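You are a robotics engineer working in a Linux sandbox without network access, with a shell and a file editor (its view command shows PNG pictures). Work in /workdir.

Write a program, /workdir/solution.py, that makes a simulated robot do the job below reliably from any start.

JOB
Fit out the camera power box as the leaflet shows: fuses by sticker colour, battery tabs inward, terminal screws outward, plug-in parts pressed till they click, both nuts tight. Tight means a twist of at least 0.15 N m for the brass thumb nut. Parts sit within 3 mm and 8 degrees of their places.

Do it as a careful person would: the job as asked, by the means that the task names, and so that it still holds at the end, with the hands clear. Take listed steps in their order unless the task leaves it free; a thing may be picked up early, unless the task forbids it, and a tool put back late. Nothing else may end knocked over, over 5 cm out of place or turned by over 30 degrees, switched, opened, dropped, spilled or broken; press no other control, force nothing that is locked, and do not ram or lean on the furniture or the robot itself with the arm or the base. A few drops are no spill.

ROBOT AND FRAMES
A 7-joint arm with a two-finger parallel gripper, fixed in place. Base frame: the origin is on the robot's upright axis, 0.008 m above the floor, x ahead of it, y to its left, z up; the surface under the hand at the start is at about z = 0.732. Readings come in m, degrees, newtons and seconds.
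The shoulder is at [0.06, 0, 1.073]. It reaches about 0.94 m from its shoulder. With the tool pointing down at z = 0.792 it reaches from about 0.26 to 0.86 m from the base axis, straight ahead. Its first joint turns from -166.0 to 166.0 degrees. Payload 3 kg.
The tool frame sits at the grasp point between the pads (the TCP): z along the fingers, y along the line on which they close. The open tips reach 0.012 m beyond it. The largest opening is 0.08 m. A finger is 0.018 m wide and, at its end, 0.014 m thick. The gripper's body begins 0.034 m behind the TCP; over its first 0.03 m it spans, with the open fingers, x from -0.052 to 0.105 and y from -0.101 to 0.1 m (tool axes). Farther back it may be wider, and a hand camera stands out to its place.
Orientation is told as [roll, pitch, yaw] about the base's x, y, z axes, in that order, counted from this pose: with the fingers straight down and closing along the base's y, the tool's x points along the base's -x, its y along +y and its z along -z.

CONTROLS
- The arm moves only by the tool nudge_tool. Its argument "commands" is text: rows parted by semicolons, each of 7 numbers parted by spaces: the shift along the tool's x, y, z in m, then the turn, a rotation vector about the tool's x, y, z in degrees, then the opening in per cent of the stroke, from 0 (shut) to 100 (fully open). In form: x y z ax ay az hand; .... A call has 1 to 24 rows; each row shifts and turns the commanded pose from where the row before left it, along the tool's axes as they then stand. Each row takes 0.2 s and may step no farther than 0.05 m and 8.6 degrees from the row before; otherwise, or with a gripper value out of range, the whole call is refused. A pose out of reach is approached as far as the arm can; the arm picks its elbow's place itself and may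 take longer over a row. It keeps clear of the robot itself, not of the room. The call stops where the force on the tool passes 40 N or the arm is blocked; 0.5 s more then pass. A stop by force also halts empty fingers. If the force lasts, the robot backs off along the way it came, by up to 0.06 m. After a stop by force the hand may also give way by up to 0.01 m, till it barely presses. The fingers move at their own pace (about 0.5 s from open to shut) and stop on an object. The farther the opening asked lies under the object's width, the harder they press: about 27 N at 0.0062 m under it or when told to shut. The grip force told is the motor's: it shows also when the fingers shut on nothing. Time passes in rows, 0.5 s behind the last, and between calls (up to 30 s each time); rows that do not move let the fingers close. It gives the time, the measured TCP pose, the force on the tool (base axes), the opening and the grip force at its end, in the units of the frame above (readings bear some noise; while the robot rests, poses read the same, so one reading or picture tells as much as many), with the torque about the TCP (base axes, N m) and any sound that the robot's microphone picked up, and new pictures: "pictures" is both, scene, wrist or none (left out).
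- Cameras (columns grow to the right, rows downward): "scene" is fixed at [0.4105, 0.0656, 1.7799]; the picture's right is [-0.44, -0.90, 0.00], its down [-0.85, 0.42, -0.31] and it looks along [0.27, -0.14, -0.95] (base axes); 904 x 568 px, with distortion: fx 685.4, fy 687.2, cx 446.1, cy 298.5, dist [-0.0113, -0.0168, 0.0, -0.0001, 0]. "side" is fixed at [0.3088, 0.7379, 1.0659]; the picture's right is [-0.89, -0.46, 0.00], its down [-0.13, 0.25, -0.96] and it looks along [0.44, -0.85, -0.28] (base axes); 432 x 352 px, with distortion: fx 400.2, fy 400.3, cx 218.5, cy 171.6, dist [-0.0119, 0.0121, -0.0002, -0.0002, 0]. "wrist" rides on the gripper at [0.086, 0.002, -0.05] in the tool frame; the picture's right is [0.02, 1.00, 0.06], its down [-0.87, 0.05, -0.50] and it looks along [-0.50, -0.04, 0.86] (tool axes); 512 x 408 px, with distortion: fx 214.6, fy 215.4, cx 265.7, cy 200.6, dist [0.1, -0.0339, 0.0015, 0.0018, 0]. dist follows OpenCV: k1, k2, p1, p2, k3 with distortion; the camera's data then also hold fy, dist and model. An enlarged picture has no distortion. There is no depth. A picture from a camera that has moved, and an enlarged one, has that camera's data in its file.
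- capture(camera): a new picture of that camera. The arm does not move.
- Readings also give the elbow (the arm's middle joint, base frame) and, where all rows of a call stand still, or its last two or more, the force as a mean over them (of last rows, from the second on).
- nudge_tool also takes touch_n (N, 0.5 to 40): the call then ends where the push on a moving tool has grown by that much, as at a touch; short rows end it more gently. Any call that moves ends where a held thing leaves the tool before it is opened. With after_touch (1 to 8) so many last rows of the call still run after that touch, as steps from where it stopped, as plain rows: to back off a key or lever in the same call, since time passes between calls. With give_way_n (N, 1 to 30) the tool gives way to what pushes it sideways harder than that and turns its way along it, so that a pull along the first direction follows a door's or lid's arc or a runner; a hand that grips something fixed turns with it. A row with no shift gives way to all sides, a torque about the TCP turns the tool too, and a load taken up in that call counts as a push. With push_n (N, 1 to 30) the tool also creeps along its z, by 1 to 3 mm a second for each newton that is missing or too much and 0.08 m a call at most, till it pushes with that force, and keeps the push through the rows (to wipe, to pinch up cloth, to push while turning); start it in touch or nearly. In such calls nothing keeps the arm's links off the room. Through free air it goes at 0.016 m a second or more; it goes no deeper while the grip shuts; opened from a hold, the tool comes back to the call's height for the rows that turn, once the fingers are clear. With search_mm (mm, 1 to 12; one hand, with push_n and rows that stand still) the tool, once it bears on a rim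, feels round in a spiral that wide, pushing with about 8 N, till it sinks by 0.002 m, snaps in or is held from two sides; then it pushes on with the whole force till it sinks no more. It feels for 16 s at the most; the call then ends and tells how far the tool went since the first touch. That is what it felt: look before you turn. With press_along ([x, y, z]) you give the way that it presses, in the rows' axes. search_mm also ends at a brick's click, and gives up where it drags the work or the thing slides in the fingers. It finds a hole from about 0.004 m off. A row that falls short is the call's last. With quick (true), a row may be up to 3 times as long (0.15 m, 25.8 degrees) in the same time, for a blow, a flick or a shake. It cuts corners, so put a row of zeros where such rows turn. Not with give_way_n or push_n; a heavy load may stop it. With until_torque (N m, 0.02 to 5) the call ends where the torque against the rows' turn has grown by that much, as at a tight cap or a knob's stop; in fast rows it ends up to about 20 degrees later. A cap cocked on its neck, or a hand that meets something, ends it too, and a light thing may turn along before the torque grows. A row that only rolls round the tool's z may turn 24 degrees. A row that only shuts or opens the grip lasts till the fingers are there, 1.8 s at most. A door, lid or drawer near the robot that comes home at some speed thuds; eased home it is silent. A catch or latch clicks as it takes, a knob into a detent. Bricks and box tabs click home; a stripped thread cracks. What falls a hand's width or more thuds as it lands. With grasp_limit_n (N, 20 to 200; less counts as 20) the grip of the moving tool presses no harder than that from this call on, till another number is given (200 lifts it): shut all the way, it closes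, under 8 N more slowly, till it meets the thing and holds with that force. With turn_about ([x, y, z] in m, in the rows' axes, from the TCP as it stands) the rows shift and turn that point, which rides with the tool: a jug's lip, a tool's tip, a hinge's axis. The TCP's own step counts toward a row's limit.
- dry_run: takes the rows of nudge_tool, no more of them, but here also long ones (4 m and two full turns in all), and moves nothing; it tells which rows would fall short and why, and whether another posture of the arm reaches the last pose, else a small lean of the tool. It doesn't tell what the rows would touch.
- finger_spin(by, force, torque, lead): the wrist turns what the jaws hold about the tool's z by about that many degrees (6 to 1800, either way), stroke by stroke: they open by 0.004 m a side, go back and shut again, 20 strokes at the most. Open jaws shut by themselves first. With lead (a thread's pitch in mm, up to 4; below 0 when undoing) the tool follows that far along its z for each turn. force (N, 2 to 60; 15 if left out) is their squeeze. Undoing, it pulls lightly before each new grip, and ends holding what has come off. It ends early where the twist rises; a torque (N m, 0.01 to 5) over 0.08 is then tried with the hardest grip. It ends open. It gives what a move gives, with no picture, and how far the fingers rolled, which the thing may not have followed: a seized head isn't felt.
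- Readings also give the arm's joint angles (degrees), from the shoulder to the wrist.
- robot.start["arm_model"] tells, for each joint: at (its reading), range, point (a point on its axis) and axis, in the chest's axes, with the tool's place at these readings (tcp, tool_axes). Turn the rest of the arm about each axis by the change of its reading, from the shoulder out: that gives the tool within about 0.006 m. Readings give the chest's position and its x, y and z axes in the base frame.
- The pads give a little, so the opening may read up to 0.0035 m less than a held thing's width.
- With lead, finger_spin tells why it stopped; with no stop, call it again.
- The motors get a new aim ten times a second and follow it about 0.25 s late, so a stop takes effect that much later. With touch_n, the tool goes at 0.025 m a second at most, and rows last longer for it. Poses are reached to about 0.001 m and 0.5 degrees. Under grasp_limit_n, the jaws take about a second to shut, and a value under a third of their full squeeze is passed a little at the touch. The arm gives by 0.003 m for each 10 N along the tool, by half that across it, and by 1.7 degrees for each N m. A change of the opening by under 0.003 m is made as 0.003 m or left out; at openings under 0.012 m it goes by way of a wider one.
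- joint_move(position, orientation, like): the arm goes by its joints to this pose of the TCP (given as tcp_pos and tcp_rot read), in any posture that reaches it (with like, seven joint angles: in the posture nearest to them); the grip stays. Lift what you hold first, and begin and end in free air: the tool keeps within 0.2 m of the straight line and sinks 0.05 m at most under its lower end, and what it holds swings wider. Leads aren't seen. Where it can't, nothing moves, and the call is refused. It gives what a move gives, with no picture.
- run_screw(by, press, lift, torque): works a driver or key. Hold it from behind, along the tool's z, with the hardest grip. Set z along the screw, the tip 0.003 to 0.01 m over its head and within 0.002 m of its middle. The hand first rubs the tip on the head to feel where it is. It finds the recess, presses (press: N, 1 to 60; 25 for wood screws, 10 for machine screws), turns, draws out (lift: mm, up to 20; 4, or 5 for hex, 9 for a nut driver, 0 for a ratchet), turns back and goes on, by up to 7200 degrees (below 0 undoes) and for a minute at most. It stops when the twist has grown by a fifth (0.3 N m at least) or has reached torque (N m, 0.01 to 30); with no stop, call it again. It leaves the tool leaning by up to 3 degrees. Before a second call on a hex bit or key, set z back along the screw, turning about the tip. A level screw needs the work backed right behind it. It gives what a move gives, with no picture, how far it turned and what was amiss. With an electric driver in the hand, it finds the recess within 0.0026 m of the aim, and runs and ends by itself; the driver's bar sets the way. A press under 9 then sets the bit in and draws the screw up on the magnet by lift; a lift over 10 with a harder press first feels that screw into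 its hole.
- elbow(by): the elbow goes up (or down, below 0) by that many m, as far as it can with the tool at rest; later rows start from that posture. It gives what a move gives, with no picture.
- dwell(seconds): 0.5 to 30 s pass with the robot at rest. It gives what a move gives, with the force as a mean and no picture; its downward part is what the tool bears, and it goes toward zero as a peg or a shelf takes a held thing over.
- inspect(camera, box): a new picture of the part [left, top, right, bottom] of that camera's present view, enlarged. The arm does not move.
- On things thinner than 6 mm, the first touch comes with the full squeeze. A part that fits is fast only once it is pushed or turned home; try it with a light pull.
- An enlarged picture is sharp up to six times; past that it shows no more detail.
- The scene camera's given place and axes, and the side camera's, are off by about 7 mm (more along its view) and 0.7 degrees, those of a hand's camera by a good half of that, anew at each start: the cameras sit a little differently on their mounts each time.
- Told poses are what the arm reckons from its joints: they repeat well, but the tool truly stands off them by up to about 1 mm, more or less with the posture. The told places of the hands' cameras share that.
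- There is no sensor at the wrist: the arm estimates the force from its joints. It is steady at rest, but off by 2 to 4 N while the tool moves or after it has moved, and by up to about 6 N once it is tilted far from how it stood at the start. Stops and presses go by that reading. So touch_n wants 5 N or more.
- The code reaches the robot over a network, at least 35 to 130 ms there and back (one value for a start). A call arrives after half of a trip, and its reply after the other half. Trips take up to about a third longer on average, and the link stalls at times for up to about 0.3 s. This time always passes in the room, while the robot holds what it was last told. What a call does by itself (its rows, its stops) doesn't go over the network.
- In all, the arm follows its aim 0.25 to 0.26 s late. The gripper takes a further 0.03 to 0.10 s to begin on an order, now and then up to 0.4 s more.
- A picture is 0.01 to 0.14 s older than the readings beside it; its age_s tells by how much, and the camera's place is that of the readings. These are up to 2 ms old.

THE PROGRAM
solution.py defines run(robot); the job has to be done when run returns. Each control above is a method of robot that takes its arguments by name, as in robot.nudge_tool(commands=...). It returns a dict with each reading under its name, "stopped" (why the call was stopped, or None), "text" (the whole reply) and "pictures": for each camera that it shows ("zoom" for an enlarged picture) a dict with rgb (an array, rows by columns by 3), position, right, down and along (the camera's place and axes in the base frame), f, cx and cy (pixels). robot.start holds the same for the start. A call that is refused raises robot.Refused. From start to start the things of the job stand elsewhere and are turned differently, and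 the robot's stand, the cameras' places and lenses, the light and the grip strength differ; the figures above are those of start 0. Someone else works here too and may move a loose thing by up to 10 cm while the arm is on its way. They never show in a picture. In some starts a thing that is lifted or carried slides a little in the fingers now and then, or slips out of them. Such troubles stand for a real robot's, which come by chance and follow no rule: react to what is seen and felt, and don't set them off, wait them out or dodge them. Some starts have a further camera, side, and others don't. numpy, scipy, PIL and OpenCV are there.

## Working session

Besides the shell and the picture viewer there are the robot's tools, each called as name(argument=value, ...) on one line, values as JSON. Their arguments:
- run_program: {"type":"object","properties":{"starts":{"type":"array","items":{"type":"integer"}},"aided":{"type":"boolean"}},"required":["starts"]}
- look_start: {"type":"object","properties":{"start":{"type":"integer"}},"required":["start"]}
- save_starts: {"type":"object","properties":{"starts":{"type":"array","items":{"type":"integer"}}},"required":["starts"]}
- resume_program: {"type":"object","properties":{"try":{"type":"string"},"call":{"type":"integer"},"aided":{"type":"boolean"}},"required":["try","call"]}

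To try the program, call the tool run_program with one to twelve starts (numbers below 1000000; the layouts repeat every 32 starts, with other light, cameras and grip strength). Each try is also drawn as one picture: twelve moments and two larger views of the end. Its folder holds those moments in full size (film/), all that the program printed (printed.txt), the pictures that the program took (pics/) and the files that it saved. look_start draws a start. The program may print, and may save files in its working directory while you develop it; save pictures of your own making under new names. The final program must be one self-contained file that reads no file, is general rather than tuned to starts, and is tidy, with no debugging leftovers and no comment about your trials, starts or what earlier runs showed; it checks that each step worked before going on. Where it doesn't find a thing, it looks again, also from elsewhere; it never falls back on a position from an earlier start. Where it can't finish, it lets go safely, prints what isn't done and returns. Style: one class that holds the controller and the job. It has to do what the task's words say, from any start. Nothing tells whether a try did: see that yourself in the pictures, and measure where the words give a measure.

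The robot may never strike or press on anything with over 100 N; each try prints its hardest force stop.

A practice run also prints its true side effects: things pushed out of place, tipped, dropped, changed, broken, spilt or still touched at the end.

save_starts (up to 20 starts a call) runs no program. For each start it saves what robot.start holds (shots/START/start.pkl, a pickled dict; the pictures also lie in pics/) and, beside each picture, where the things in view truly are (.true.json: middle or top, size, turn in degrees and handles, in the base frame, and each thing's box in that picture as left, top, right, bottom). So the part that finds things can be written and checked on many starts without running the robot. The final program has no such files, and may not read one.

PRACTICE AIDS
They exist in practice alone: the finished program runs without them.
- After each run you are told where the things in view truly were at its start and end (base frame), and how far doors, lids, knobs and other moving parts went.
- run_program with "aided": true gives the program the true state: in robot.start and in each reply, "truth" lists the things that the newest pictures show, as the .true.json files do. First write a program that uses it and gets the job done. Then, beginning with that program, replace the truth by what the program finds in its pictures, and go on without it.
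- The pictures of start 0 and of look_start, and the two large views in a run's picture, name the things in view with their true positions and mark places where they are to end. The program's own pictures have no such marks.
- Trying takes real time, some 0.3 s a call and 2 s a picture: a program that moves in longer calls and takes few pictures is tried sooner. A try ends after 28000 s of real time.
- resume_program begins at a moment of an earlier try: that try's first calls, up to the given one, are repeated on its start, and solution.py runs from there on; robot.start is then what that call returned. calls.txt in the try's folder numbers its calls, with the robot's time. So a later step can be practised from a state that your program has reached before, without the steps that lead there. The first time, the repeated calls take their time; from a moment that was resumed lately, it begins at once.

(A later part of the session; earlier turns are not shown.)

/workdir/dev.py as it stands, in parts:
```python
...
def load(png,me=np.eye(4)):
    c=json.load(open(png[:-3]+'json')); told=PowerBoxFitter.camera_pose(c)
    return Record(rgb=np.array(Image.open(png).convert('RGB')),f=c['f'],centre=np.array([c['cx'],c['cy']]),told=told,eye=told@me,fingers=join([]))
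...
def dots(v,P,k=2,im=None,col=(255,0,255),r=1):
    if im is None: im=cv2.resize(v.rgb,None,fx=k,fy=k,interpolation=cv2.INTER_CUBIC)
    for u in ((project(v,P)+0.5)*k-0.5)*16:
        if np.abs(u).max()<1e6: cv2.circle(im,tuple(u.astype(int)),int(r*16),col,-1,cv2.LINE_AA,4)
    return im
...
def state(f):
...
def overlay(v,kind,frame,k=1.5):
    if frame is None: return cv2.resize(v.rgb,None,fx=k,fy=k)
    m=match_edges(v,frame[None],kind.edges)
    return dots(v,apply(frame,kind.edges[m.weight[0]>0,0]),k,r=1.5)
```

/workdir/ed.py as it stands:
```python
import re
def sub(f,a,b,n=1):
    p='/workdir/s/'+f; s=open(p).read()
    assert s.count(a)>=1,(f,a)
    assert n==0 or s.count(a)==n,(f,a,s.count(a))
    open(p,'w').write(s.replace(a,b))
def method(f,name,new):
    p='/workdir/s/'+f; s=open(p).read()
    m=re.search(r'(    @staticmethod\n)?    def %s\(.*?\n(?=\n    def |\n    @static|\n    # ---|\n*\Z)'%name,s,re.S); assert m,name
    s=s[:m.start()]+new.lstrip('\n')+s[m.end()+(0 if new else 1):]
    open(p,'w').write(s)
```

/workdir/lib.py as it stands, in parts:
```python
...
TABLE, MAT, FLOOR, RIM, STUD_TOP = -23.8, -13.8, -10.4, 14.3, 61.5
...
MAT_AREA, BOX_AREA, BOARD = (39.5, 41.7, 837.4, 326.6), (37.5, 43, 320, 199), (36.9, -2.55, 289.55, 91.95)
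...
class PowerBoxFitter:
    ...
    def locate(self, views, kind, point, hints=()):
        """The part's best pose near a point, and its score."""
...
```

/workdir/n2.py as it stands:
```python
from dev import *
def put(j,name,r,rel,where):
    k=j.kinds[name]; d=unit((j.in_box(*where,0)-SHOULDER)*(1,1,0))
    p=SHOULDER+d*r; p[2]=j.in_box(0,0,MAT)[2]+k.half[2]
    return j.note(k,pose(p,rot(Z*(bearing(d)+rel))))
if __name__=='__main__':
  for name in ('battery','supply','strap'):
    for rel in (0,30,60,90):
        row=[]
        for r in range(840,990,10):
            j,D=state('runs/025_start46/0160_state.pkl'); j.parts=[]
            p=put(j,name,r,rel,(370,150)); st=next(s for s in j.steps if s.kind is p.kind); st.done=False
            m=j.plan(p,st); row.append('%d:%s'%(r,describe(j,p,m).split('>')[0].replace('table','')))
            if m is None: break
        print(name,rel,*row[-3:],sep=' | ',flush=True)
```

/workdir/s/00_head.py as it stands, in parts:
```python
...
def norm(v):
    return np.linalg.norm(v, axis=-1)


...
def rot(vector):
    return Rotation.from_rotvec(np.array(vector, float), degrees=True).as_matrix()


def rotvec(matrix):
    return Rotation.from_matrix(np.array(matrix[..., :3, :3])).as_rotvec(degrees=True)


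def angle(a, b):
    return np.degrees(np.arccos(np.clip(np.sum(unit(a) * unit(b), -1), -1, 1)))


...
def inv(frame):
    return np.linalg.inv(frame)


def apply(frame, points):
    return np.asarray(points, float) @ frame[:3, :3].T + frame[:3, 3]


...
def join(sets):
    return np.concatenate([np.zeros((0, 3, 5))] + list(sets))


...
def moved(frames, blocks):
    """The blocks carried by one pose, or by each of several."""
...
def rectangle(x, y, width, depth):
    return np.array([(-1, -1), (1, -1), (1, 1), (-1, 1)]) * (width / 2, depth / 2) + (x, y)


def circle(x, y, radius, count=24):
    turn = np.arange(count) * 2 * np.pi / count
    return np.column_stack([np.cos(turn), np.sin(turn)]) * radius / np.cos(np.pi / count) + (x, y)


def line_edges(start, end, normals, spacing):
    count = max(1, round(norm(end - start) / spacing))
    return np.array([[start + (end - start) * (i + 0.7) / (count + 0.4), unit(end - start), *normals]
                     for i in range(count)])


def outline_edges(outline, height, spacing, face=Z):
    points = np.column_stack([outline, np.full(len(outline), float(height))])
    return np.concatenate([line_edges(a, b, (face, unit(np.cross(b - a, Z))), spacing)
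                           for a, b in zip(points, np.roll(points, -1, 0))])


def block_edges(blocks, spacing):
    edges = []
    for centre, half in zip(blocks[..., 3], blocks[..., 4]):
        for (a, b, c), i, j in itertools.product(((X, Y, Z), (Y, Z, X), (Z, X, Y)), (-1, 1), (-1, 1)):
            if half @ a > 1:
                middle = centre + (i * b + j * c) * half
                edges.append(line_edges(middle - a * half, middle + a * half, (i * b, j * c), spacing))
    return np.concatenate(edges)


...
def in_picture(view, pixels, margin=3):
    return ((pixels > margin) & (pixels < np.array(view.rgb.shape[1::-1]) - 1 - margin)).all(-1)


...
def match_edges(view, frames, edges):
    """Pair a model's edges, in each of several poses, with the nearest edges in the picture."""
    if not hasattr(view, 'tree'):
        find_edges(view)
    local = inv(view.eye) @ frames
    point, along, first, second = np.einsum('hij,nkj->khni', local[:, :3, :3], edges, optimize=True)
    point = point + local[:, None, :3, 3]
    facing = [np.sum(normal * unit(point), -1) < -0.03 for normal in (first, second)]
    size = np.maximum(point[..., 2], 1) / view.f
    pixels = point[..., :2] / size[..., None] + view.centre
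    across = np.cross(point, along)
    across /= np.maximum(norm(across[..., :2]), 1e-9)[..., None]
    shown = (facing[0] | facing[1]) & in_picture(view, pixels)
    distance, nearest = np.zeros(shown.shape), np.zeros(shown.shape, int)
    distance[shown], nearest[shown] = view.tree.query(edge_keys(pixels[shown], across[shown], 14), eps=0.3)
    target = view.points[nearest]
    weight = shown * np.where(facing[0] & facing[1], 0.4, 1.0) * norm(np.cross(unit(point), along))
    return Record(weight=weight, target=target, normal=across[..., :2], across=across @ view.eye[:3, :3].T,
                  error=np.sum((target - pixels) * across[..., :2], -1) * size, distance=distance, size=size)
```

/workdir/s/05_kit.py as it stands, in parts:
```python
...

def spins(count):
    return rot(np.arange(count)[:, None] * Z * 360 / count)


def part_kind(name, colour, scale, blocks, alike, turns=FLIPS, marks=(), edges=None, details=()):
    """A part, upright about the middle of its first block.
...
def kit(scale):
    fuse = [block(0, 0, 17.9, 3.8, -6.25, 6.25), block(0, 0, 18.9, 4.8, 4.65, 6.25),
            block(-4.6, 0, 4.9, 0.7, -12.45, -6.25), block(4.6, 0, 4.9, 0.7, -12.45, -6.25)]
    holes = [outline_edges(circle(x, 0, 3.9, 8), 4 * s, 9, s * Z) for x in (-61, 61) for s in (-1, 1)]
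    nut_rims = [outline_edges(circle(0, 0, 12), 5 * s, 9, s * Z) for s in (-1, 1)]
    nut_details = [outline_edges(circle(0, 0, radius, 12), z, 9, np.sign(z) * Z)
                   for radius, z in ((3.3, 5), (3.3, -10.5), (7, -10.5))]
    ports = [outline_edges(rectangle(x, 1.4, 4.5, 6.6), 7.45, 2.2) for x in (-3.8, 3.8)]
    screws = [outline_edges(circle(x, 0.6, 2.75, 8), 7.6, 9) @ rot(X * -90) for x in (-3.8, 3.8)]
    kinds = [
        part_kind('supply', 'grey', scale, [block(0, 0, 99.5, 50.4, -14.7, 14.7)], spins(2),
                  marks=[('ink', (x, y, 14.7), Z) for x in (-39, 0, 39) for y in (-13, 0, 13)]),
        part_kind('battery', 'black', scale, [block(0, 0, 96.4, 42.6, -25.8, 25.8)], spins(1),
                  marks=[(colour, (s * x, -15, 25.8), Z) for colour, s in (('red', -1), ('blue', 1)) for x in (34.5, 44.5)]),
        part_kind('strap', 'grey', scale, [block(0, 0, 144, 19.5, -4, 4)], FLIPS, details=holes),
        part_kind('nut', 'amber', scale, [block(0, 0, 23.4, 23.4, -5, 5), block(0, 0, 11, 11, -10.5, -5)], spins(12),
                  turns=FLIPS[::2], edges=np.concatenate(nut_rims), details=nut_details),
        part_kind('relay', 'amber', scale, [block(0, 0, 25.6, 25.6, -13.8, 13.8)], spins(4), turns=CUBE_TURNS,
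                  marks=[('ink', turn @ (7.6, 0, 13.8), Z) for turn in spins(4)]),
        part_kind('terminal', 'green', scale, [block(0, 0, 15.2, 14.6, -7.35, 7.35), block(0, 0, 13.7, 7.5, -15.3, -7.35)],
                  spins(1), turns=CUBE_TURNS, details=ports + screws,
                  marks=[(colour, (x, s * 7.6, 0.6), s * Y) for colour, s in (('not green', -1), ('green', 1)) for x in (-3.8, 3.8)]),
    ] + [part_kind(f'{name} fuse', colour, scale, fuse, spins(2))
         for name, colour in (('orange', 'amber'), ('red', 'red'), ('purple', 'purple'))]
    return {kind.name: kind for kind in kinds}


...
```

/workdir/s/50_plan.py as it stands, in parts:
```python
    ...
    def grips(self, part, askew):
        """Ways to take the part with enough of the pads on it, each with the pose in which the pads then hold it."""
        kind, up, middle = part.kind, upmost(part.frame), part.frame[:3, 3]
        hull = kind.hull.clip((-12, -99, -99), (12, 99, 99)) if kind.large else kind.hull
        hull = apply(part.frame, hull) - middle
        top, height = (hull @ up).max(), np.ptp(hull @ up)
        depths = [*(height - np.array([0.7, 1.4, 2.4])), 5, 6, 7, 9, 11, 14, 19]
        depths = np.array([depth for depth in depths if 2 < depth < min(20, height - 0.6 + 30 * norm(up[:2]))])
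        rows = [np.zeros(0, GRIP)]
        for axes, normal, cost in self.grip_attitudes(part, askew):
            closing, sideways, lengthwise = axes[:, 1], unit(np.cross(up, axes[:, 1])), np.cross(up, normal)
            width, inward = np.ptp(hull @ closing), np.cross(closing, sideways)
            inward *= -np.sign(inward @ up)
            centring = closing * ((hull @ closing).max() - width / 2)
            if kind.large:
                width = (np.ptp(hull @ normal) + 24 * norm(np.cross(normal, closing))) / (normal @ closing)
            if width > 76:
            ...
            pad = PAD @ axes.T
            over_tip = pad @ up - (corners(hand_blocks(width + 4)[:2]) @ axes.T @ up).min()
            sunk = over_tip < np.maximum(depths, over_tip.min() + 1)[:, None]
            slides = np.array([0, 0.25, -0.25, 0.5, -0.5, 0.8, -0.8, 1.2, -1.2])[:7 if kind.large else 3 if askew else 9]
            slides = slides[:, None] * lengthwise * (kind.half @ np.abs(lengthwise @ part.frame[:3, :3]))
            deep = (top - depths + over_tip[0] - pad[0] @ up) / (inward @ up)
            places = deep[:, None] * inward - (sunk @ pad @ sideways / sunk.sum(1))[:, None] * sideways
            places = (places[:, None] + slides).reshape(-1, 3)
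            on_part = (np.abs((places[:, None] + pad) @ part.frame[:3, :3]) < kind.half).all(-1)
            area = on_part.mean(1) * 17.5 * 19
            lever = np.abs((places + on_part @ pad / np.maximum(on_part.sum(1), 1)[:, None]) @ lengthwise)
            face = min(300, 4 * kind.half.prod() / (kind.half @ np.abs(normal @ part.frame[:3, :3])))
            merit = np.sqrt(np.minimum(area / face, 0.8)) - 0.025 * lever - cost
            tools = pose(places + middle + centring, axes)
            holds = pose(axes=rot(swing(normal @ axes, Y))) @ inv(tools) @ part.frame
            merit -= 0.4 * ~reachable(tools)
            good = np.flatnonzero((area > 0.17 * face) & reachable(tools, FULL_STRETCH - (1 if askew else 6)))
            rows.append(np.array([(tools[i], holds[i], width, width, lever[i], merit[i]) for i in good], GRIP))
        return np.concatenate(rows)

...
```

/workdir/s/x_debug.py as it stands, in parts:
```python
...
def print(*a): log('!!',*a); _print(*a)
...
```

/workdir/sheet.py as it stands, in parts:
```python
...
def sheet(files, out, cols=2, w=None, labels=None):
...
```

```bash
cd /workdir && python - <<'E'
from ed import *
sub('50_plan.py',"""        depths = [*(height - np.array([0.7, 1.4, 2.4])), 5, 6, 7, 9, 11, 14, 19]
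        depths = np.array([depth for depth in depths if 2 < depth < min(20, height - 0.6 + 30 * norm(up[:2]))])
""","""        depths = np.array([*(height - np.array([0.7, 1.4, 2.4])), 5, 6, 7, 9, 11, 14, 19, 25, 31, 37, 43])
        depths = depths[(depths > 2) & (depths < min(50 if askew else 20, height - 0.6 + 30 * norm(up[:2])))]
""")
sub('50_plan.py',"""            on_part = (np.abs((places[:, None] + pad) @ part.frame[:3, :3]) < kind.half).all(-1)
""","""            across = kind.half @ np.abs(normal @ part.frame[:3, :3])
            on_part = (np.abs((places[:, None] + pad) @ part.frame[:3, :3]) < kind.half).all(-1)
            on_part &= (places[:, None] + pad) @ up + across * abs(closing @ up) < top
""")
sub('50_plan.py',"face = min(300, 4 * kind.half.prod() / (kind.half @ np.abs(normal @ part.frame[:3, :3])))","face = min(300, 4 * kind.half.prod() / across)")
E
python n2.py
```

```text
battery | 0 | 930: t45/r0 | 940:* t40/r-25 | 950:NONE
battery | 30 | 920:* t40/r0 | 930:* t50/r0 | 940:NONE
battery | 60 | 910:* t-34/r-30 | 920:* t-26/r-30 | 930:NONE
battery | 90 | 890:* t0/r-35 | 900:* t0/r-35 | 910:NONE
supply | 0 | 920: t-36/r0 | 930: t45/r0 | 940:NONE
supply | 30 | 910:* t40/r0 | 920:* t40/r0 | 930:NONE
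supply | 60 | 880:* t-34/r-8 | 890:* t-34/r-13 | 900:NONE
supply | 90 | 860:* t-26/r-13 | 870:* t28/r-13 | 880:NONE
strap | 0 | 920: t35/r0 | 930: t35/r0 | 940:NONE
strap | 30 | 900:* t-34/r0 | 910:* t28/r0 | 920:NONE
strap | 60 | 860:* t-34/r0 | 870:* t-34/r0 | 880:NONE
strap | 90 | 840:* t-26/r0 | 850:* t-34/r0 | 860:NONE
```

```bash
cd /workdir && show(){ awk -v a=$2 -v b=$3 '$1>=a && $1<=b' runs/025_start$1/log.txt | grep -v "search$\|>> the tool went" | cut -c1-190; }; echo 36; show 36 240 500; show 36 605 665;  echo 42; show 42 585 720
```

```text
36
246     >> stopped in row 9: the held thing left the tool; the commanded pose is now the measured one
246 !! Trying again: the nut slipped out of the fingers
254   study [312. -79.  -0.] relay 0.00 
258   study [363. -67.  -8.] nut 0.00 relay 1.04 up [-0.0, -0.0, 1.0]
262   study [207.  22.  -8.] nut 0.38 
272   study [220.  27.  -8.] nut 0.00 
286   study [204.  24.  -8.] nut 0.35 
296   study [-143.    8.  -12.] orange fuse 0.73 up [0.0, 1.0, -0.0] moved [-0.1  0.   0.1] 0
308   study [209.  33.  -8.] nut 0.37 
331   study [210.  23.  -8.] nut 0.25 
339   study [227.  26.  -8.] nut 0.39 
347 search end, missing ['nut']
352   study [427. -66.  -3.] nut 0.80 up [0.0, 0.0, 1.0] moved [ 0.2  0.3 -0.4] 14
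352 MOVE nut [427. -65.  -4.] seat t-0/r0>t0/r-0 cy o9,9 [51. 95. 60.] t=616
363   feel_in True calls 6 [ 0.1  0.1 -0.4] [0.2 0.5 1.2]
364     spin 900 ['900.0'] []
365     spin 900 ['900.0'] []
372   study [51. 95. 60.] nut 0.65 up [0.0, 0.0, 1.0] moved [0.1 0.1 0.3] 0
372   DONE nut [0.1 0.1 0.3] 0.4
372 !! Trying again: no way was found to take the nut
379   study [219.  27.  -8.] nut 0.43 
387   study [204.  21.  -8.] nut 0.44 
403   study [-143.    8.  -11.] orange fuse 0.77 up [0.0, 1.0, -0.0] moved [ 0.2 -0.1  0. ] 0
409   study [202.  23.  -8.] nut 0.54 up [-0.0, -1.0, 0.09]
409 search end, missing []
413   study [207.  24.  -2.] nut 0.40 
417   study [207.  24.  -2.] nut 0.53 up [-0.0, -1.0, 0.1] moved [0.2 0.1 0.3] 1
417 MOVE nut [207.  24.  -2.] table t14/r-0>t8/r0 cx o8,8 [ 270. -180.  -12.] t=840
422   gap 31.7 for 23.6 short [-0.2  0.3 17.7] [-1.2  0.6  1.9]
422 !! Trying again: the fingers did not get round the nut
441 search end, missing []
447   study [207.  24.  -2.] nut 0.47 up [0.0, -1.0, 0.0] moved [-0.6 -0.1 -0.5] 6
447 MOVE nut [207.  24.  -2.] table t-8/r-0>t-8/r-0 cx o8,8 [ 270. -180.  -12.] t=897
451   gap 31.5 for 23.6 short [ 0.5 -1.1  5.4] [-0.5 -0.6  0.2]
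451 !! Trying again: the fingers did not get round the nut
467 search end, missing []
471   study [207.  24.  -2.] nut 0.44 up [0.0, -1.0, 0.0] moved [-0.1 -0.1  0.1] 0
471 MOVE nut [207.  24.  -2.] table t8/r0>t8/r-0 cx o5,9 [ 270. -180.  -12.] t=944
484   study [ 270. -179.  -12.] nut 0.52 up [0.0, -1.0, -0.0] moved [-0.2 -0.2  0.2] 1
484 MOVE nut [ 270. -180.  -12.] table t55/r-0>t-35/r-0 cx o8,8 [ 270. -180.  -13.] t=969
497   study [ 270. -180.  -13.] nut 0.81 up [-0.0, 0.0, 1.0] moved [ 0.2  0.  -0.7] 0
497 MOVE nut [ 271. -180.  -13.] seat t-0/r0>t0/r0 cx o8,8 [173.  95.  60.] t=999
606   study [-17.  21.  17.] red fuse 0.70 up [0.0, 0.0, 1.0] moved [0.  0.1 0.3] 0
606   DONE red fuse [-0.3  0.   1.2] 0.0
611   study [-321.   43.  -11.] purple fuse 0.66 up [0.0, 1.0, -0.0] moved [-0.2 -0.  -0.6] 0
611 MOVE purple fuse [-322.   43.  -12.] drag t0/r0>t-0/r-0 cx o22,0 [-322.   47.  -12.] t=1413
619   study [-322.   47.   -9.] purple fuse 0.76 up [0.0, 1.0, 0.0] moved [ 0.3 -4.3 -2.8] 14
619 !! Trying again: the purple fuse did not follow the fingers
639 search end, missing []
643   study [-276.  103.  -12.] red fuse 0.73 up [0.0, -1.0, -0.0] moved [-0.1  0.2  0.5] 0
643 MOVE red fuse [-276.  103.  -12.] table t24/r0>t24/r-0 cx o8,8 [-270. -240.  -21.] t=1471
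656   study [-270. -240.  -22.] red fuse 0.77 up [0.0, 1.0, -0.0] moved [-0.2 -0.1  0.5] 0
656 MOVE red fuse [-270. -240.  -22.] holder t50/r0>t-32/r-0 cx o8,8 [-272.   24.    0.] t=1495
42
587   study [85. 21. 16.] purple fuse 0.72 up [0.0, -0.0, 1.0] moved [-0.2  0.4  0.4] 1
587   DONE purple fuse [0.3 0.2 0.7] 0.2
591   study [-183.   11.   -8.] orange fuse 0.71 up [0.39, -0.9, 0.17] moved [ 0.1 -0.3  0.1] 0
591 MOVE orange fuse [-183.   11.   -8.] drag t0/r0>t0/r0 cx o1,0 [-179.   54.   -8.] t=1350
603   study [-180.   55.  -17.] orange fuse 0.00 
607   study [-180.   55.  -17.] orange fuse 0.00 
607 !! Trying again: the orange fuse is no longer where it was
613   study [-180.   13.   -8.] orange fuse 0.76 up [0.0, -1.0, -0.0]
627 search end, missing []
631   study [-179.   14.  -13.] orange fuse 0.75 up [-0.0, 1.0, -0.0] moved [ 0.  -0.  -0.1] 0
631 MOVE orange fuse [-179.   13.  -13.] drag t0/r0>t0/r0 cx o22,0 [-176.   57.  -13.] t=1415
639   study [-175.   56.  -16.] orange fuse 0.00 
643   study [-175.   56.  -16.] orange fuse 0.33 
643 !! Trying again: the orange fuse is no longer where it was
649   study [-179.   29.   -8.] orange fuse 0.70 up [0.0, 1.0, 0.0]
661 search end, missing []
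665   study [-179.   30.  -12.] orange fuse 0.71 up [0.0, -1.0, 0.0] moved [-0.1 -0.   0.2] 0
665 MOVE orange fuse [-179.   30.  -11.] drag t0/r0>t-0/r-0 cx o22,0 [-180.   55.  -11.] t=1471
673   study [-180.   54.  -17.] orange fuse 0.82 up [0.0, 1.0, -0.0] moved [  2.  -21.9   4.4] 29
673 !! Trying again: the orange fuse did not follow the fingers
685 search end, missing []
689   study [-178.   31.  -12.] orange fuse 0.71 up [0.0, 1.0, -0.0] moved [-0.  -0.1  0.4] 0
689 MOVE orange fuse [-178.   31.  -12.] drag t0/r0>t0/r-0 cx o1,0 [-180.   56.  -12.] t=1514
697   study [-181.   55.  -12.] orange fuse 0.78 up [0.0, -1.0, 0.0] moved [ 0.7  0.  -0.2] 0
697 MOVE orange fuse [-180.   55.  -12.] table t0/r0>t-0/r0 cx o8,8 [-330. -240.  -21.] t=1532
710   study [-330. -240.  -22.] orange fuse 0.75 up [-0.0, -1.0, 0.0] moved [-0.4 -0.4  0.4] 1
710 MOVE orange fuse [-330. -240.  -22.] holder t50/r0>t-32/r-0 cx o8,8 [-308.   24.    0.] t=1555
```

```bash
cd /workdir && cat sheet.py; cat s/30_parts.py; ls runs/025_start36/*study.pkl | xargs -n1 basename | tr '\n' ' '
```

```text
import sys, numpy as np
from PIL import Image, ImageDraw
def sheet(files, out, cols=2, w=None, labels=None):
    ims=[Image.open(f).convert('RGB') if isinstance(f,str) else Image.fromarray(f) for f in files]
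    if w: ims=[i.resize((w,int(i.height*w/i.width)), Image.LANCZOS) for i in ims]
    W=max(i.width for i in ims); H=max(i.height for i in ims)
    rows=(len(ims)+cols-1)//cols
    S=Image.new('RGB',(W*cols,H*rows))
    d=ImageDraw.Draw(S)
    for k,i in enumerate(ims):
        S.paste(i,((k%cols)*W,(k//cols)*H))
        t=labels[k] if labels else (files[k][-40:] if isinstance(files[k],str) else str(k))
        d.text(((k%cols)*W+3,(k//cols)*H+3),t,fill=(255,255,0))
    S.save(out)
if __name__=='__main__':
    sheet(sys.argv[4:], sys.argv[1], int(sys.argv[2]), int(sys.argv[3]) or None)
    # -------------------------------------------------------------------------- seeing the parts

    def colour_mask(self, view, colour):
        if not hasattr(view, 'masks'):
            logs = np.log(cv2.GaussianBlur(view.rgb.astype(np.float32), (0, 0), 1) + 8) - self.cast
            red, blue, light = logs[..., 0] - logs[..., 1], logs[..., 2] - logs[..., 1], logs.mean(-1)
            around = cv2.morphologyEx(light, cv2.MORPH_CLOSE, np.ones((17, 17), np.uint8))
            is_red = (red > 0.35 + 0.4 * np.abs(blue)) & (blue < 0.4 * red)
            is_green = (red + blue < -0.58) & (red < -0.3) & (blue < -0.18)
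            view.masks = {
                'red': is_red, 'green': is_green, 'not green': ~is_green,
                'amber': (blue < -0.3) & (red > -0.1) & ~is_red,
                'purple': (blue > 0.25) & (red > 0.08) & (blue > 0.6 * red),
                'blue': (blue > 0.2) & (red < 0),
                'grey': (np.abs(red) < 0.2) & (np.abs(blue) < 0.25),
                'black': light < np.percentile(light[::4, ::4], 70) - 0.3,
                'ink': light < around - 0.25,
            }
        return view.masks[colour]

    def unexplained(self, view, colour, margin=0.5, also=()):
        """Where the colour shows apart from the known parts and these further blocks."""
        known = [part.blocks for part in self.parts if part.kind.colour == colour or part.kind.shape == 'battery']
        mask = self.colour_mask(view, colour) & ~silhouette(view, join([*known, *also]), margin)
        return cv2.morphologyEx(mask.astype(np.uint8), cv2.MORPH_OPEN, np.ones((3, 3)))

    def spots_seen(self, views, frame, spots, colour, covers):
        """For each spot that faces a camera, whether it has this colour."""
        seen = []
        for view in views:
            points, eye = apply(frame, spots[:, 0]), view.eye[:3, 3]
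            pixels = project(view, points)
            shown = (angle(spots[:, 1] @ frame[:3, :3].T, eye - points) < 77) & in_picture(view, pixels)
            shown &= ~hidden(points, eye, join([covers, view.fingers]))
            seen += list(sample(self.colour_mask(view, colour), pixels[shown]))
        return np.array(seen, float)

    def rate(self, views, kind, frames, around):
        """How well each pose of the part agrees with the pictures in edges, colour and marks."""
        covers = [join([around, moved(frame, kind.blocks * (1, 1, 1, 1, 0.7 if kind.shape == 'nut' else 1))])
                  for frame in frames]
        scores = edge_support(views, frames, kind.edges, covers)
        if kind.large:
            crosswise = kind.edges[np.abs(kind.edges[:, 1, 0]) < 0.9]
            scores = np.minimum(scores, 1.45 * edge_support(views, frames, crosswise, covers))
        for i, frame in enumerate(frames):
            if scores[i] > 0.25:
                spots = kind.spots
                if kind.colour == 'grey' or kind.shape == 'nut':
                    spots = spots[spots[:, 1] @ frame[2, :3] > 0.55]
                coloured = self.spots_seen(views, frame, spots, kind.colour, covers[i])
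                scores[i] *= min(1, 1.25 * (1 + coloured.sum()) / (1 + len(coloured)))
                marks = np.concatenate([[0.5]] + [self.spots_seen(views, frame, spot, colour, covers[i])
                                                  for colour, spot in kind.marks])
                scores[i] *= 0.75 + 0.5 * marks.mean()
            else:
                scores[i] = 0
        return scores

    def guesses_by_colour(self, views, kind, point):
        """Poses of all attitudes where the part's colour lies thickest in every view."""
        steps = np.arange(-18, 19, 2.0)
        heights = np.arange(self.in_box(0, 0, TABLE)[2] + 2, point[2] + 35, 2)
        grid = np.stack(np.meshgrid(point[0] + steps, point[1] + steps, heights), -1).reshape(-1, 3)
        depth = 1
        for view in views:
            mask = self.unexplained(view, kind.colour)
            cv2.fillPoly(mask, [c for c in cv2.findContours(mask, cv2.RETR_LIST, cv2.CHAIN_APPROX_SIMPLE)[0]
                                if cv2.contourArea(c) < 2500], 1)
            depth = depth * sample(cv2.distanceTransform(np.pad(mask[1:-1, 1:-1], 1), cv2.DIST_L2, 3), project(view, grid))
        places, least = [], max(4, 0.3 * depth.max())
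        while len(places) < 4 and depth.max() > least:
            places.append(grid[depth.argmax()])
            depth[norm(grid - places[-1]) < 9] = 0
        faces = rot([(0, 0, 0)] if len(kind.turns) == 24 else [(0, 0, 0), (90, 0, 0), (0, 90, 0)])
        leans = rot([(0, 0, 0), (35, 0, 0), (-35, 0, 0), (0, 35, 0), (0, -35, 0)])
        yaws = spins(20)[:5 if len(kind.turns) == 24 else 10]
        axes = (yaws[:, None, None] @ leans[:, None] @ faces).reshape(-1, 3, 3)
        return pose(np.reshape(places, (-1, 1, 3)), axes).reshape(-1, 4, 4)

    def guesses_by_lines(self, views, kind):
        """Poses, upright or on its side, in which a straight line in a picture is a long top edge of the part."""
        guesses = []
        for view in views:
            lines = [cv2.createLineSegmentDetector().detect(channel)[0] for channel in cv2.split(view.rgb)[:2]]
            lines = np.concatenate([np.zeros((0, 1, 4))] + [found for found in lines if found is not None])
            for level, roll in ((TABLE, 0), (MAT + 3, 0), (RIM - 10, 0), (MAT - 3, 90)):
                length, width, height = np.abs(rot(X * roll) @ kind.half)
                ends = on_level(view, lines.reshape(-1, 2, 2), self.in_box(0, 0, level)[2] + 2 * height)
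                share = norm(ends[:, 1] - ends[:, 0]) / (2 * length)
                for start, end in ends[(share > 0.45) & (share < 1.15)]:
                    frame = pose((start + end) / 2, rot(Z * bearing(end - start)))
                    spare = length - norm(end - start) / 2
                    guesses += [frame @ pose((x, side * width, -height), rot(X * roll))
                                for side in (-1, 1) for x in ((-spare, spare) if spare > 4 else (0,))]
        guesses = np.reshape(guesses, (-1, 4, 4))
        inner = inner_points(kind, guesses)
        share = np.mean([sample(self.colour_mask(view, kind.colour), project(view, inner)) for view in views], (0, 2))
        guesses = guesses[share > 0.6]
        return guesses[np.abs(clearance(moved(guesses, kind.blocks), self.obstacles(), 15.0)[:, 0]) < 12]

    @staticmethod
    def at_rest(kind, frames, around):
        """Whether the part would lie on something in these poses without sinking into it."""
        bodies, is_stud = moved(frames, kind.blocks), around[:, :2, 4].max(1) < 4
        sunk = -clearance(bodies[:, :1 if kind.shape == 'fuse' else None], around[~is_stud]).min(1)
        return (clearance(bodies, around).min(1) < 1.8) & (sunk < (5 if kind.shape == 'nut' else 2))

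    def locate(self, views, kind, point, hints=()):
        """The part's best pose near a point, and its score."""
        seats = [step.seat for step in self.steps if step.kind.shape == kind.shape and not step.done]
        seats += [place for place, merit in self.holder_places(kind) if not merit]
        hints = [*hints, *(seat for seat in seats if norm(seat[:3, 3] - point) < (100 if kind.large else 25))]
        guesses = self.guesses_by_lines(views, kind) if kind.large else self.guesses_by_colour(views, kind, point)
        if not len(guesses) + len(hints):
            return None, 0
        frames = refine(views, np.array([*guesses, *hints]), kind.core, (30, 20, 12))
        near = norm((frames[:, :3, 3] - point)[:, :2]) < (100 if kind.large else 22)
        frames = frames[np.argsort(-edge_support(views, frames, kind.core) * near)[:min(80, max(1, near.sum()))]]
        frames = refine(views, frames, kind.core, (10, 6, 4))
        nudges = pose(np.vstack([np.zeros(3)] + [np.eye(3) * length for length in (-6, -3, -1.2, 1.2, 3, 6)]))
        for _ in range(2):
            frames = best_distinct(frames, edge_support(views, frames, kind.core), 4)
            frames = np.concatenate([frames, (levelled(frames)[:, None] @ nudges).reshape(-1, 4, 4), frames[0] @ nudges])
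            frames = refine(views, frames, kind.core, (10, 6, 4, 3))
        frames = best_distinct(frames, edge_support(views, frames, kind.core), 4 if len(kind.turns) > 4 else 10)
        frames = np.array([*(frames[:, None] @ kind.turns).reshape(-1, 4, 4), *hints])
        frames = np.concatenate([refine(views, frames, kind.edges, (7, 4, 3)),
                                 refine(views, levelled(frames), kind.edges, (7, 4, 3), np.eye(6)[:, [0, 1, 2, 5]])])
        around = self.obstacles()
        frames = frames[self.at_rest(kind, frames, around)]
        if not len(frames):
            return None, 0
        around = around[clearance(around, moved(frames, kind.blocks[:1])[:, 0], 60.0) < 60]
        scores = self.rate(views, kind, frames, around)
        scores *= np.where(angle(upmost(frames), Z) < 0.2, 1, 0.88 if kind.large else 0.97)
        return frames[scores.argmax()], scores.max()

0024_study.pkl 0031_study.pkl 0099_study.pkl 0111_study.pkl 0170_study.pkl 0230_study.pkl 0254_study.pkl 0262_study.pkl 0272_study.pkl 0286_study.pkl 0308_study.pkl 0331_study.pkl 0339_study.pkl 0379_study.pkl 0387_study.pkl 0409_study.pkl 0413_study.pkl 0417_study.pkl 0447_study.pkl 0471_study.pkl 0484_study.pkl 0702_study.pkl 
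```

```bash
cd /workdir && cat > n4.py <<'E'
from dev import *
ims=[];labs=[]
for f in sys.argv[1:]:
    j,D=state(f); best=(0,None,None)
    for k in D['kinds']:
        fr,sc=j.locate(D['views'],j.kinds[k],D['point'],D['hints'])
        if sc>=best[0]: best=(sc,fr,j.kinds[k])
    sc,fr,k=best
    print(f,k.name,'%.2f'%sc,fr is not None and ((apply(inv(j.box),fr[:3,3])/j.scale).round(1),(j.box[:3,:3].T@fr[:3,2]).round(2)))
    for v in D['views']:
        im=overlay(v,k,fr,1.5); h,w=im.shape[:2]; ims.append(im[h//5:-h//5,w//4:-w//4]); labs.append(f[-14:-10]+' %.2f'%sc)
sheet(ims,'t.png',4,340,labs)
E
python n4.py runs/025_start36/{0262,0417,0471,0484}_study.pkl
```

```text
runs/025_start36/0262_study.pkl nut 0.38 (array([210.1,  24.3,  -1.5]), array([-0.98, -0.16,  0.11]))
runs/025_start36/0417_study.pkl nut 0.53 (array([207.4,  24.2,  -1.5]), array([-0.98, -0.15,  0.1 ]))
runs/025_start36/0471_study.pkl nut 0.44 (array([206.7,  24. ,  -1.9]), array([-0.99, -0.12,  0.  ]))
runs/025_start36/0484_study.pkl nut 0.52 (array([ 269.8, -179.6,  -12.3]), array([-0.99, -0.11, -0.  ]))
```

View /workdir/t.png

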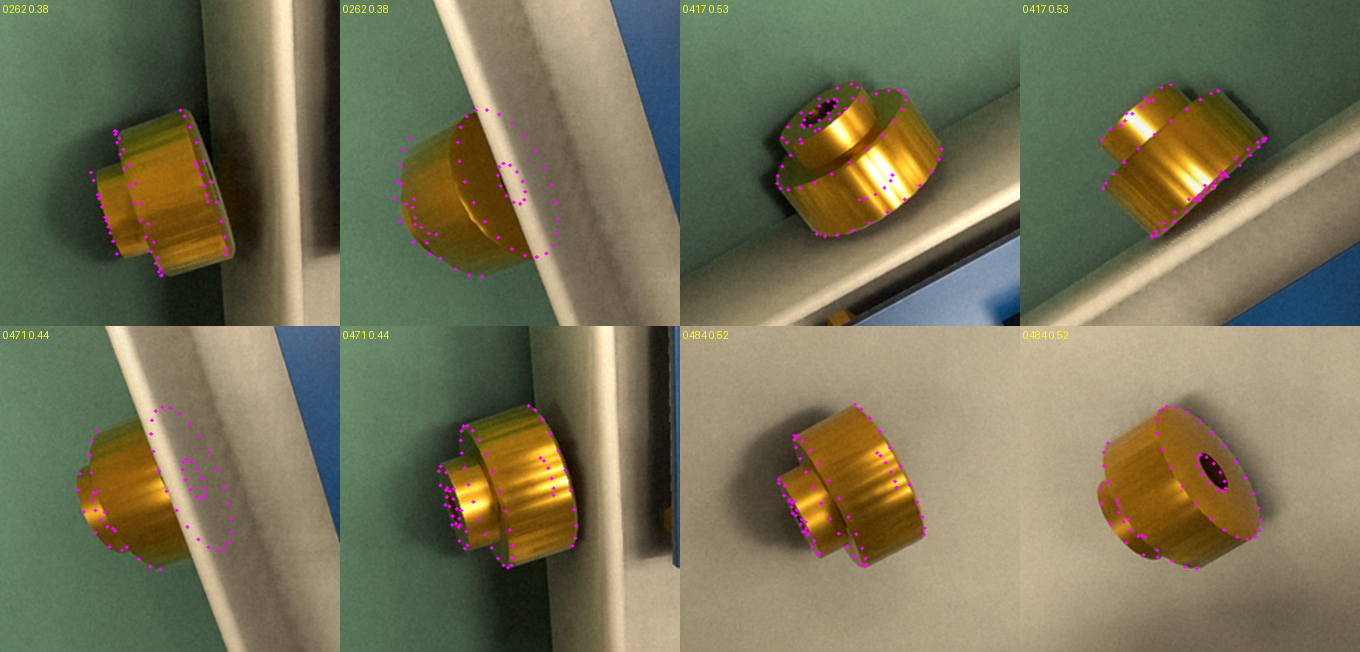

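```bash
cd /workdir && python - <<'E'
from ed import *
sub('00_head.py',"""def block_edges(blocks, spacing):""",'''def flank_edges(radius, bottom, top, count):
    """Lines along a cylinder's side, which show only where they form its outline."""
    return np.concatenate([line_edges(np.array([radius, 0, bottom]), np.array([radius, 0, top]),
                                      rot([Z * 180 / count, Z * -180 / count]) @ X, 3) @ turn for turn in spins(count)])


def block_edges(blocks, spacing):''')
sub('05_kit.py','''def spins(count):
    return rot(np.arange(count)[:, None] * Z * 360 / count)


''','')
sub('00_head.py','''def rotvec(matrix):''','''def spins(count):
    return rot(np.arange(count)[:, None] * Z * 360 / count)


def rotvec(matrix):''')
sub('05_kit.py',"""    nut_rims = [outline_edges(circle(0, 0, 12), 5 * s, 9, s * Z) for s in (-1, 1)]
    nut_details = [outline_edges(circle(0, 0, radius, 12), z, 9, np.sign(z) * Z)
                   for radius, z in ((3.3, 5), (3.3, -10.5), (7, -10.5))]
""","""    nut_rims = [outline_edges(circle(0, 0, 12), 5 * s, 9, s * Z) for s in (-1, 1)] + [flank_edges(12, -5, 5, 16)]
    nut_details = [outline_edges(circle(0, 0, radius, 12), z, 9, np.sign(z) * Z)
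                   for radius, z in ((3.3, 5), (3.3, -10.5), (7, -10.5))] + [flank_edges(7, -10.5, -5, 12)]
""")
sub('00_head.py',"""    shown = (facing[0] | facing[1]) & in_picture(view, pixels)
""","""    sharp = angle(edges[:, 2], edges[:, 3]) > 45
    shown = np.where(sharp, facing[0] | facing[1], facing[0] ^ facing[1]) & in_picture(view, pixels)
""")
sub('30_parts.py',"""        covers = [join([around, moved(frame, kind.blocks * (1, 1, 1, 1, 0.7 if kind.shape == 'nut' else 1))])
                  for frame in frames]
""","""        solid = kind.blocks.copy()
        solid[0, :2, 4] *= 0.72 if kind.shape == 'nut' else 1
        covers = [join([around, moved(frame, solid)]) for frame in frames]
""")
E
cat > n5.py <<'E'
from dev import *
import re
for f in sorted(glob.glob('runs/02[1-5]_*/*_study.pkl')):
    D=pickle.load(open(f,'rb'))
    if 'nut' not in D['kinds'] or not D['views']: continue
    j,D=state(f); n=str(int(f[-14:-10])); old=[l for l in open(f[:-14]+'log.txt') if l.startswith(n+'   study')][0]
    fr,sc=j.locate(D['views'],j.kinds['nut'],D['point'],D['hints'])
    if sc>0 or 'nut 0.00' not in old: print(f[5:-10],' '.join(re.findall(r'[a-z]+ \d\.\d\d',old)),'-> %.2f'%sc,fr is not None and ((apply(inv(j.box),fr[:3,3])/j.scale).round(1),fr[2,2].round(2)))
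E
python n5.py
```

```text
021_start10/0259 nut 0.62 -> 0.70 (array([51. , 95.9, 61.6]), np.float64(1.0))
021_start15/0262 nut 0.61 -> 0.63 (array([50.8, 95.5, 62.4]), np.float64(1.0))
021_start2/0380 nut 0.61 -> 0.71 (array([173.2,  95.4,  61.5]), np.float64(1.0))
021_start3/0270 nut 0.58 -> 0.72 (array([50.9, 95.7, 61. ]), np.float64(1.0))
021_start3/0296 nut 0.61 -> 0.75 (array([173.2,  95.4,  61.2]), np.float64(1.0))
021_start5/0352 nut 0.58 -> 0.72 (array([51.1, 95.3, 60.3]), np.float64(1.0))
024_start0/0283 nut 0.49 -> 0.58 (array([242.6, -25.4,  -2. ]), np.float64(0.03))
024_start0/0299 nut 0.40 -> 0.51 (array([243.4, -25.4,  -1.6]), np.float64(0.08))
024_start0/0338 nut 0.45 -> 0.58 (array([242.8, -25.4,  -2.5]), np.float64(0.01))
024_start0/0363 nut 0.52 -> 0.57 (array([242.1, -25.5,  -1.3]), np.float64(-0.03))
024_start0/0377 nut 0.61 -> 0.65 (array([249.1, -42.8,  -1.6]), np.float64(0.71))
024_start0/0391 nut 0.62 -> 0.66 (array([249.3, -42.8,  -2.1]), np.float64(0.71))
024_start37/0333 nut 0.55 -> 0.64 (array([51.1, 95.5, 60.2]), np.float64(1.0))
025_start12/0229 nut 0.50 -> 0.68 (array([50.8, 95.4, 62.4]), np.float64(1.0))
025_start12/0274 nut 0.62 -> 0.63 (array([172.9,  95.5,  61.6]), np.float64(1.0))
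025_start36/0262 nut 0.38 -> 0.42 (array([209.9,  24.2,  -0.4]), np.float64(0.08))
025_start36/0272 nut 0.00 -> 0.19 (array([209.6,  23.3,   1.8]), np.float64(0.07))
025_start36/0286 nut 0.35 -> 0.40 (array([209.1,  24.3,  -1. ]), np.float64(0.28))
025_start36/0308 nut 0.37 -> 0.28 (array([211.7,  25.1,  -0.6]), np.float64(-0.05))
025_start36/0331 nut 0.25 -> 0.37 (array([209.5,  24.3,  -1.6]), np.float64(0.19))
025_start36/0339 nut 0.39 -> 0.43 (array([209.1,  24.7,  -2.2]), np.float64(-0.25))
025_start36/0379 nut 0.43 -> 0.36 (array([207.8,  24.3,  -2.1]), np.float64(-0.0))
025_start36/0387 nut 0.44 -> 0.45 (array([206.2,  23.9,  -1.8]), np.float64(-0.13))
025_start36/0409 nut 0.54 -> 0.58 (array([207.1,  23.9,  -2.1]), np.float64(0.07))
025_start36/0413 nut 0.40 -> 0.45 (array([206.7,  24. ,  -1.4]), np.float64(0.12))
025_start36/0417 nut 0.53 -> 0.56 (array([207.4,  24.1,  -1.6]), np.float64(0.09))
025_start36/0447 nut 0.47 -> 0.53 (array([206.8,  24.1,  -2. ]), np.float64(0.0))
025_start36/0471 nut 0.44 -> 0.52 (array([206.7,  23.9,  -1.9]), np.float64(-0.0))
025_start36/0484 nut 0.52 -> 0.61 (array([ 269.8, -179.5,  -12.2]), np.float64(-0.0))
025_start37/0333 nut 0.51 -> 0.69 (array([51.4, 95.7, 60.5]), np.float64(1.0))
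025_start42/0326 nut 0.61 -> 0.73 (array([173.1,  95.1,  59.9]), np.float64(1.0))
025_start45/0363 nut 0.61 -> 0.76 (array([ 319.2, -215.2,  -13.5]), np.float64(1.0))
```

```bash
cd /workdir && cat > n6.py <<'E'
from dev import *
ims=[]
for f in sys.argv[1:]:
    j,D=state(f)
    x,y,w,d=BOX_AREA
    for v in D['views']:
        im=None
        for g,z,c in((0,RIM,(255,0,255)),(7,RIM,(0,255,255)),(0,MAT,(255,255,0))):
            im=dots(v,apply(j.box,outline_edges(rectangle(x,y,w-g,d-g),z,3)[:,0]*j.scale),1,im,c)
        ims.append(im)
sheet(ims,'t.png',2,660)
E
python n6.py runs/025_start36/{0417,0471}_study.pkl; grep -n "BOX_AREA\|RIM" s/20_box.py; awk '$1>=655 && $1<=720' runs/025_start35/log.txt | cut -c1-170
```

```text
656   study [-17.  21.  16.] red fuse 0.74 up [0.0, 0.0, 1.0] moved [-0.   0.2  0.4] 1
656   DONE red fuse [-0.6  0.2  0.3] 0.2
660   study [-295.   42.  -11.] red fuse 0.78 up [-0.0, -1.0, 0.0] moved [ 0.1  0.1 -0.5] 0
660 MOVE red fuse [-295.   42.  -12.] table t8/r-0>t8/r0 cx o4,8 [ 150. -180.  -21.] t=1435
667   gap 21.8 for 18.0 short [0.4 0.5 5.2] [-1.9  1.3  0. ]
667 !! Trying again: the fingers did not get round the red fuse
668 search
682 search end, missing []
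686   study [-295.   42.  -12.] red fuse 0.78 up [-0.0, -1.0, 0.0] moved [ 0.   0.2 -0. ] 0
686 MOVE red fuse [-295.   43.  -12.] table t-8/r0>t-8/r-0 cx o4,8 [ 150. -180.  -21.] t=1470
699   study [ 150. -180.  -23.] red fuse 0.76 up [-0.0, -1.0, 0.0] moved [-0.2  0.3  0. ] 1
699 MOVE red fuse [ 150. -179.  -22.] holder t50/r0>t-36/r0 cx o8,8 [-308.   24.    0.] t=1497
710   feel_in True calls 6 [ 0.3 -0.3 -0.4] [ 0.9  0.4 -0.4]
716   study [-308.   23.   -0.] red fuse 0.74 up [-0.0, -0.0, 1.0] moved [-0.7  0.2  0.2] 4
716 MOVE red fuse [-308.   23.    0.] seat t0/r-0>t0/r0 cy o8,8 [17. 22. 16.] t=1526
```

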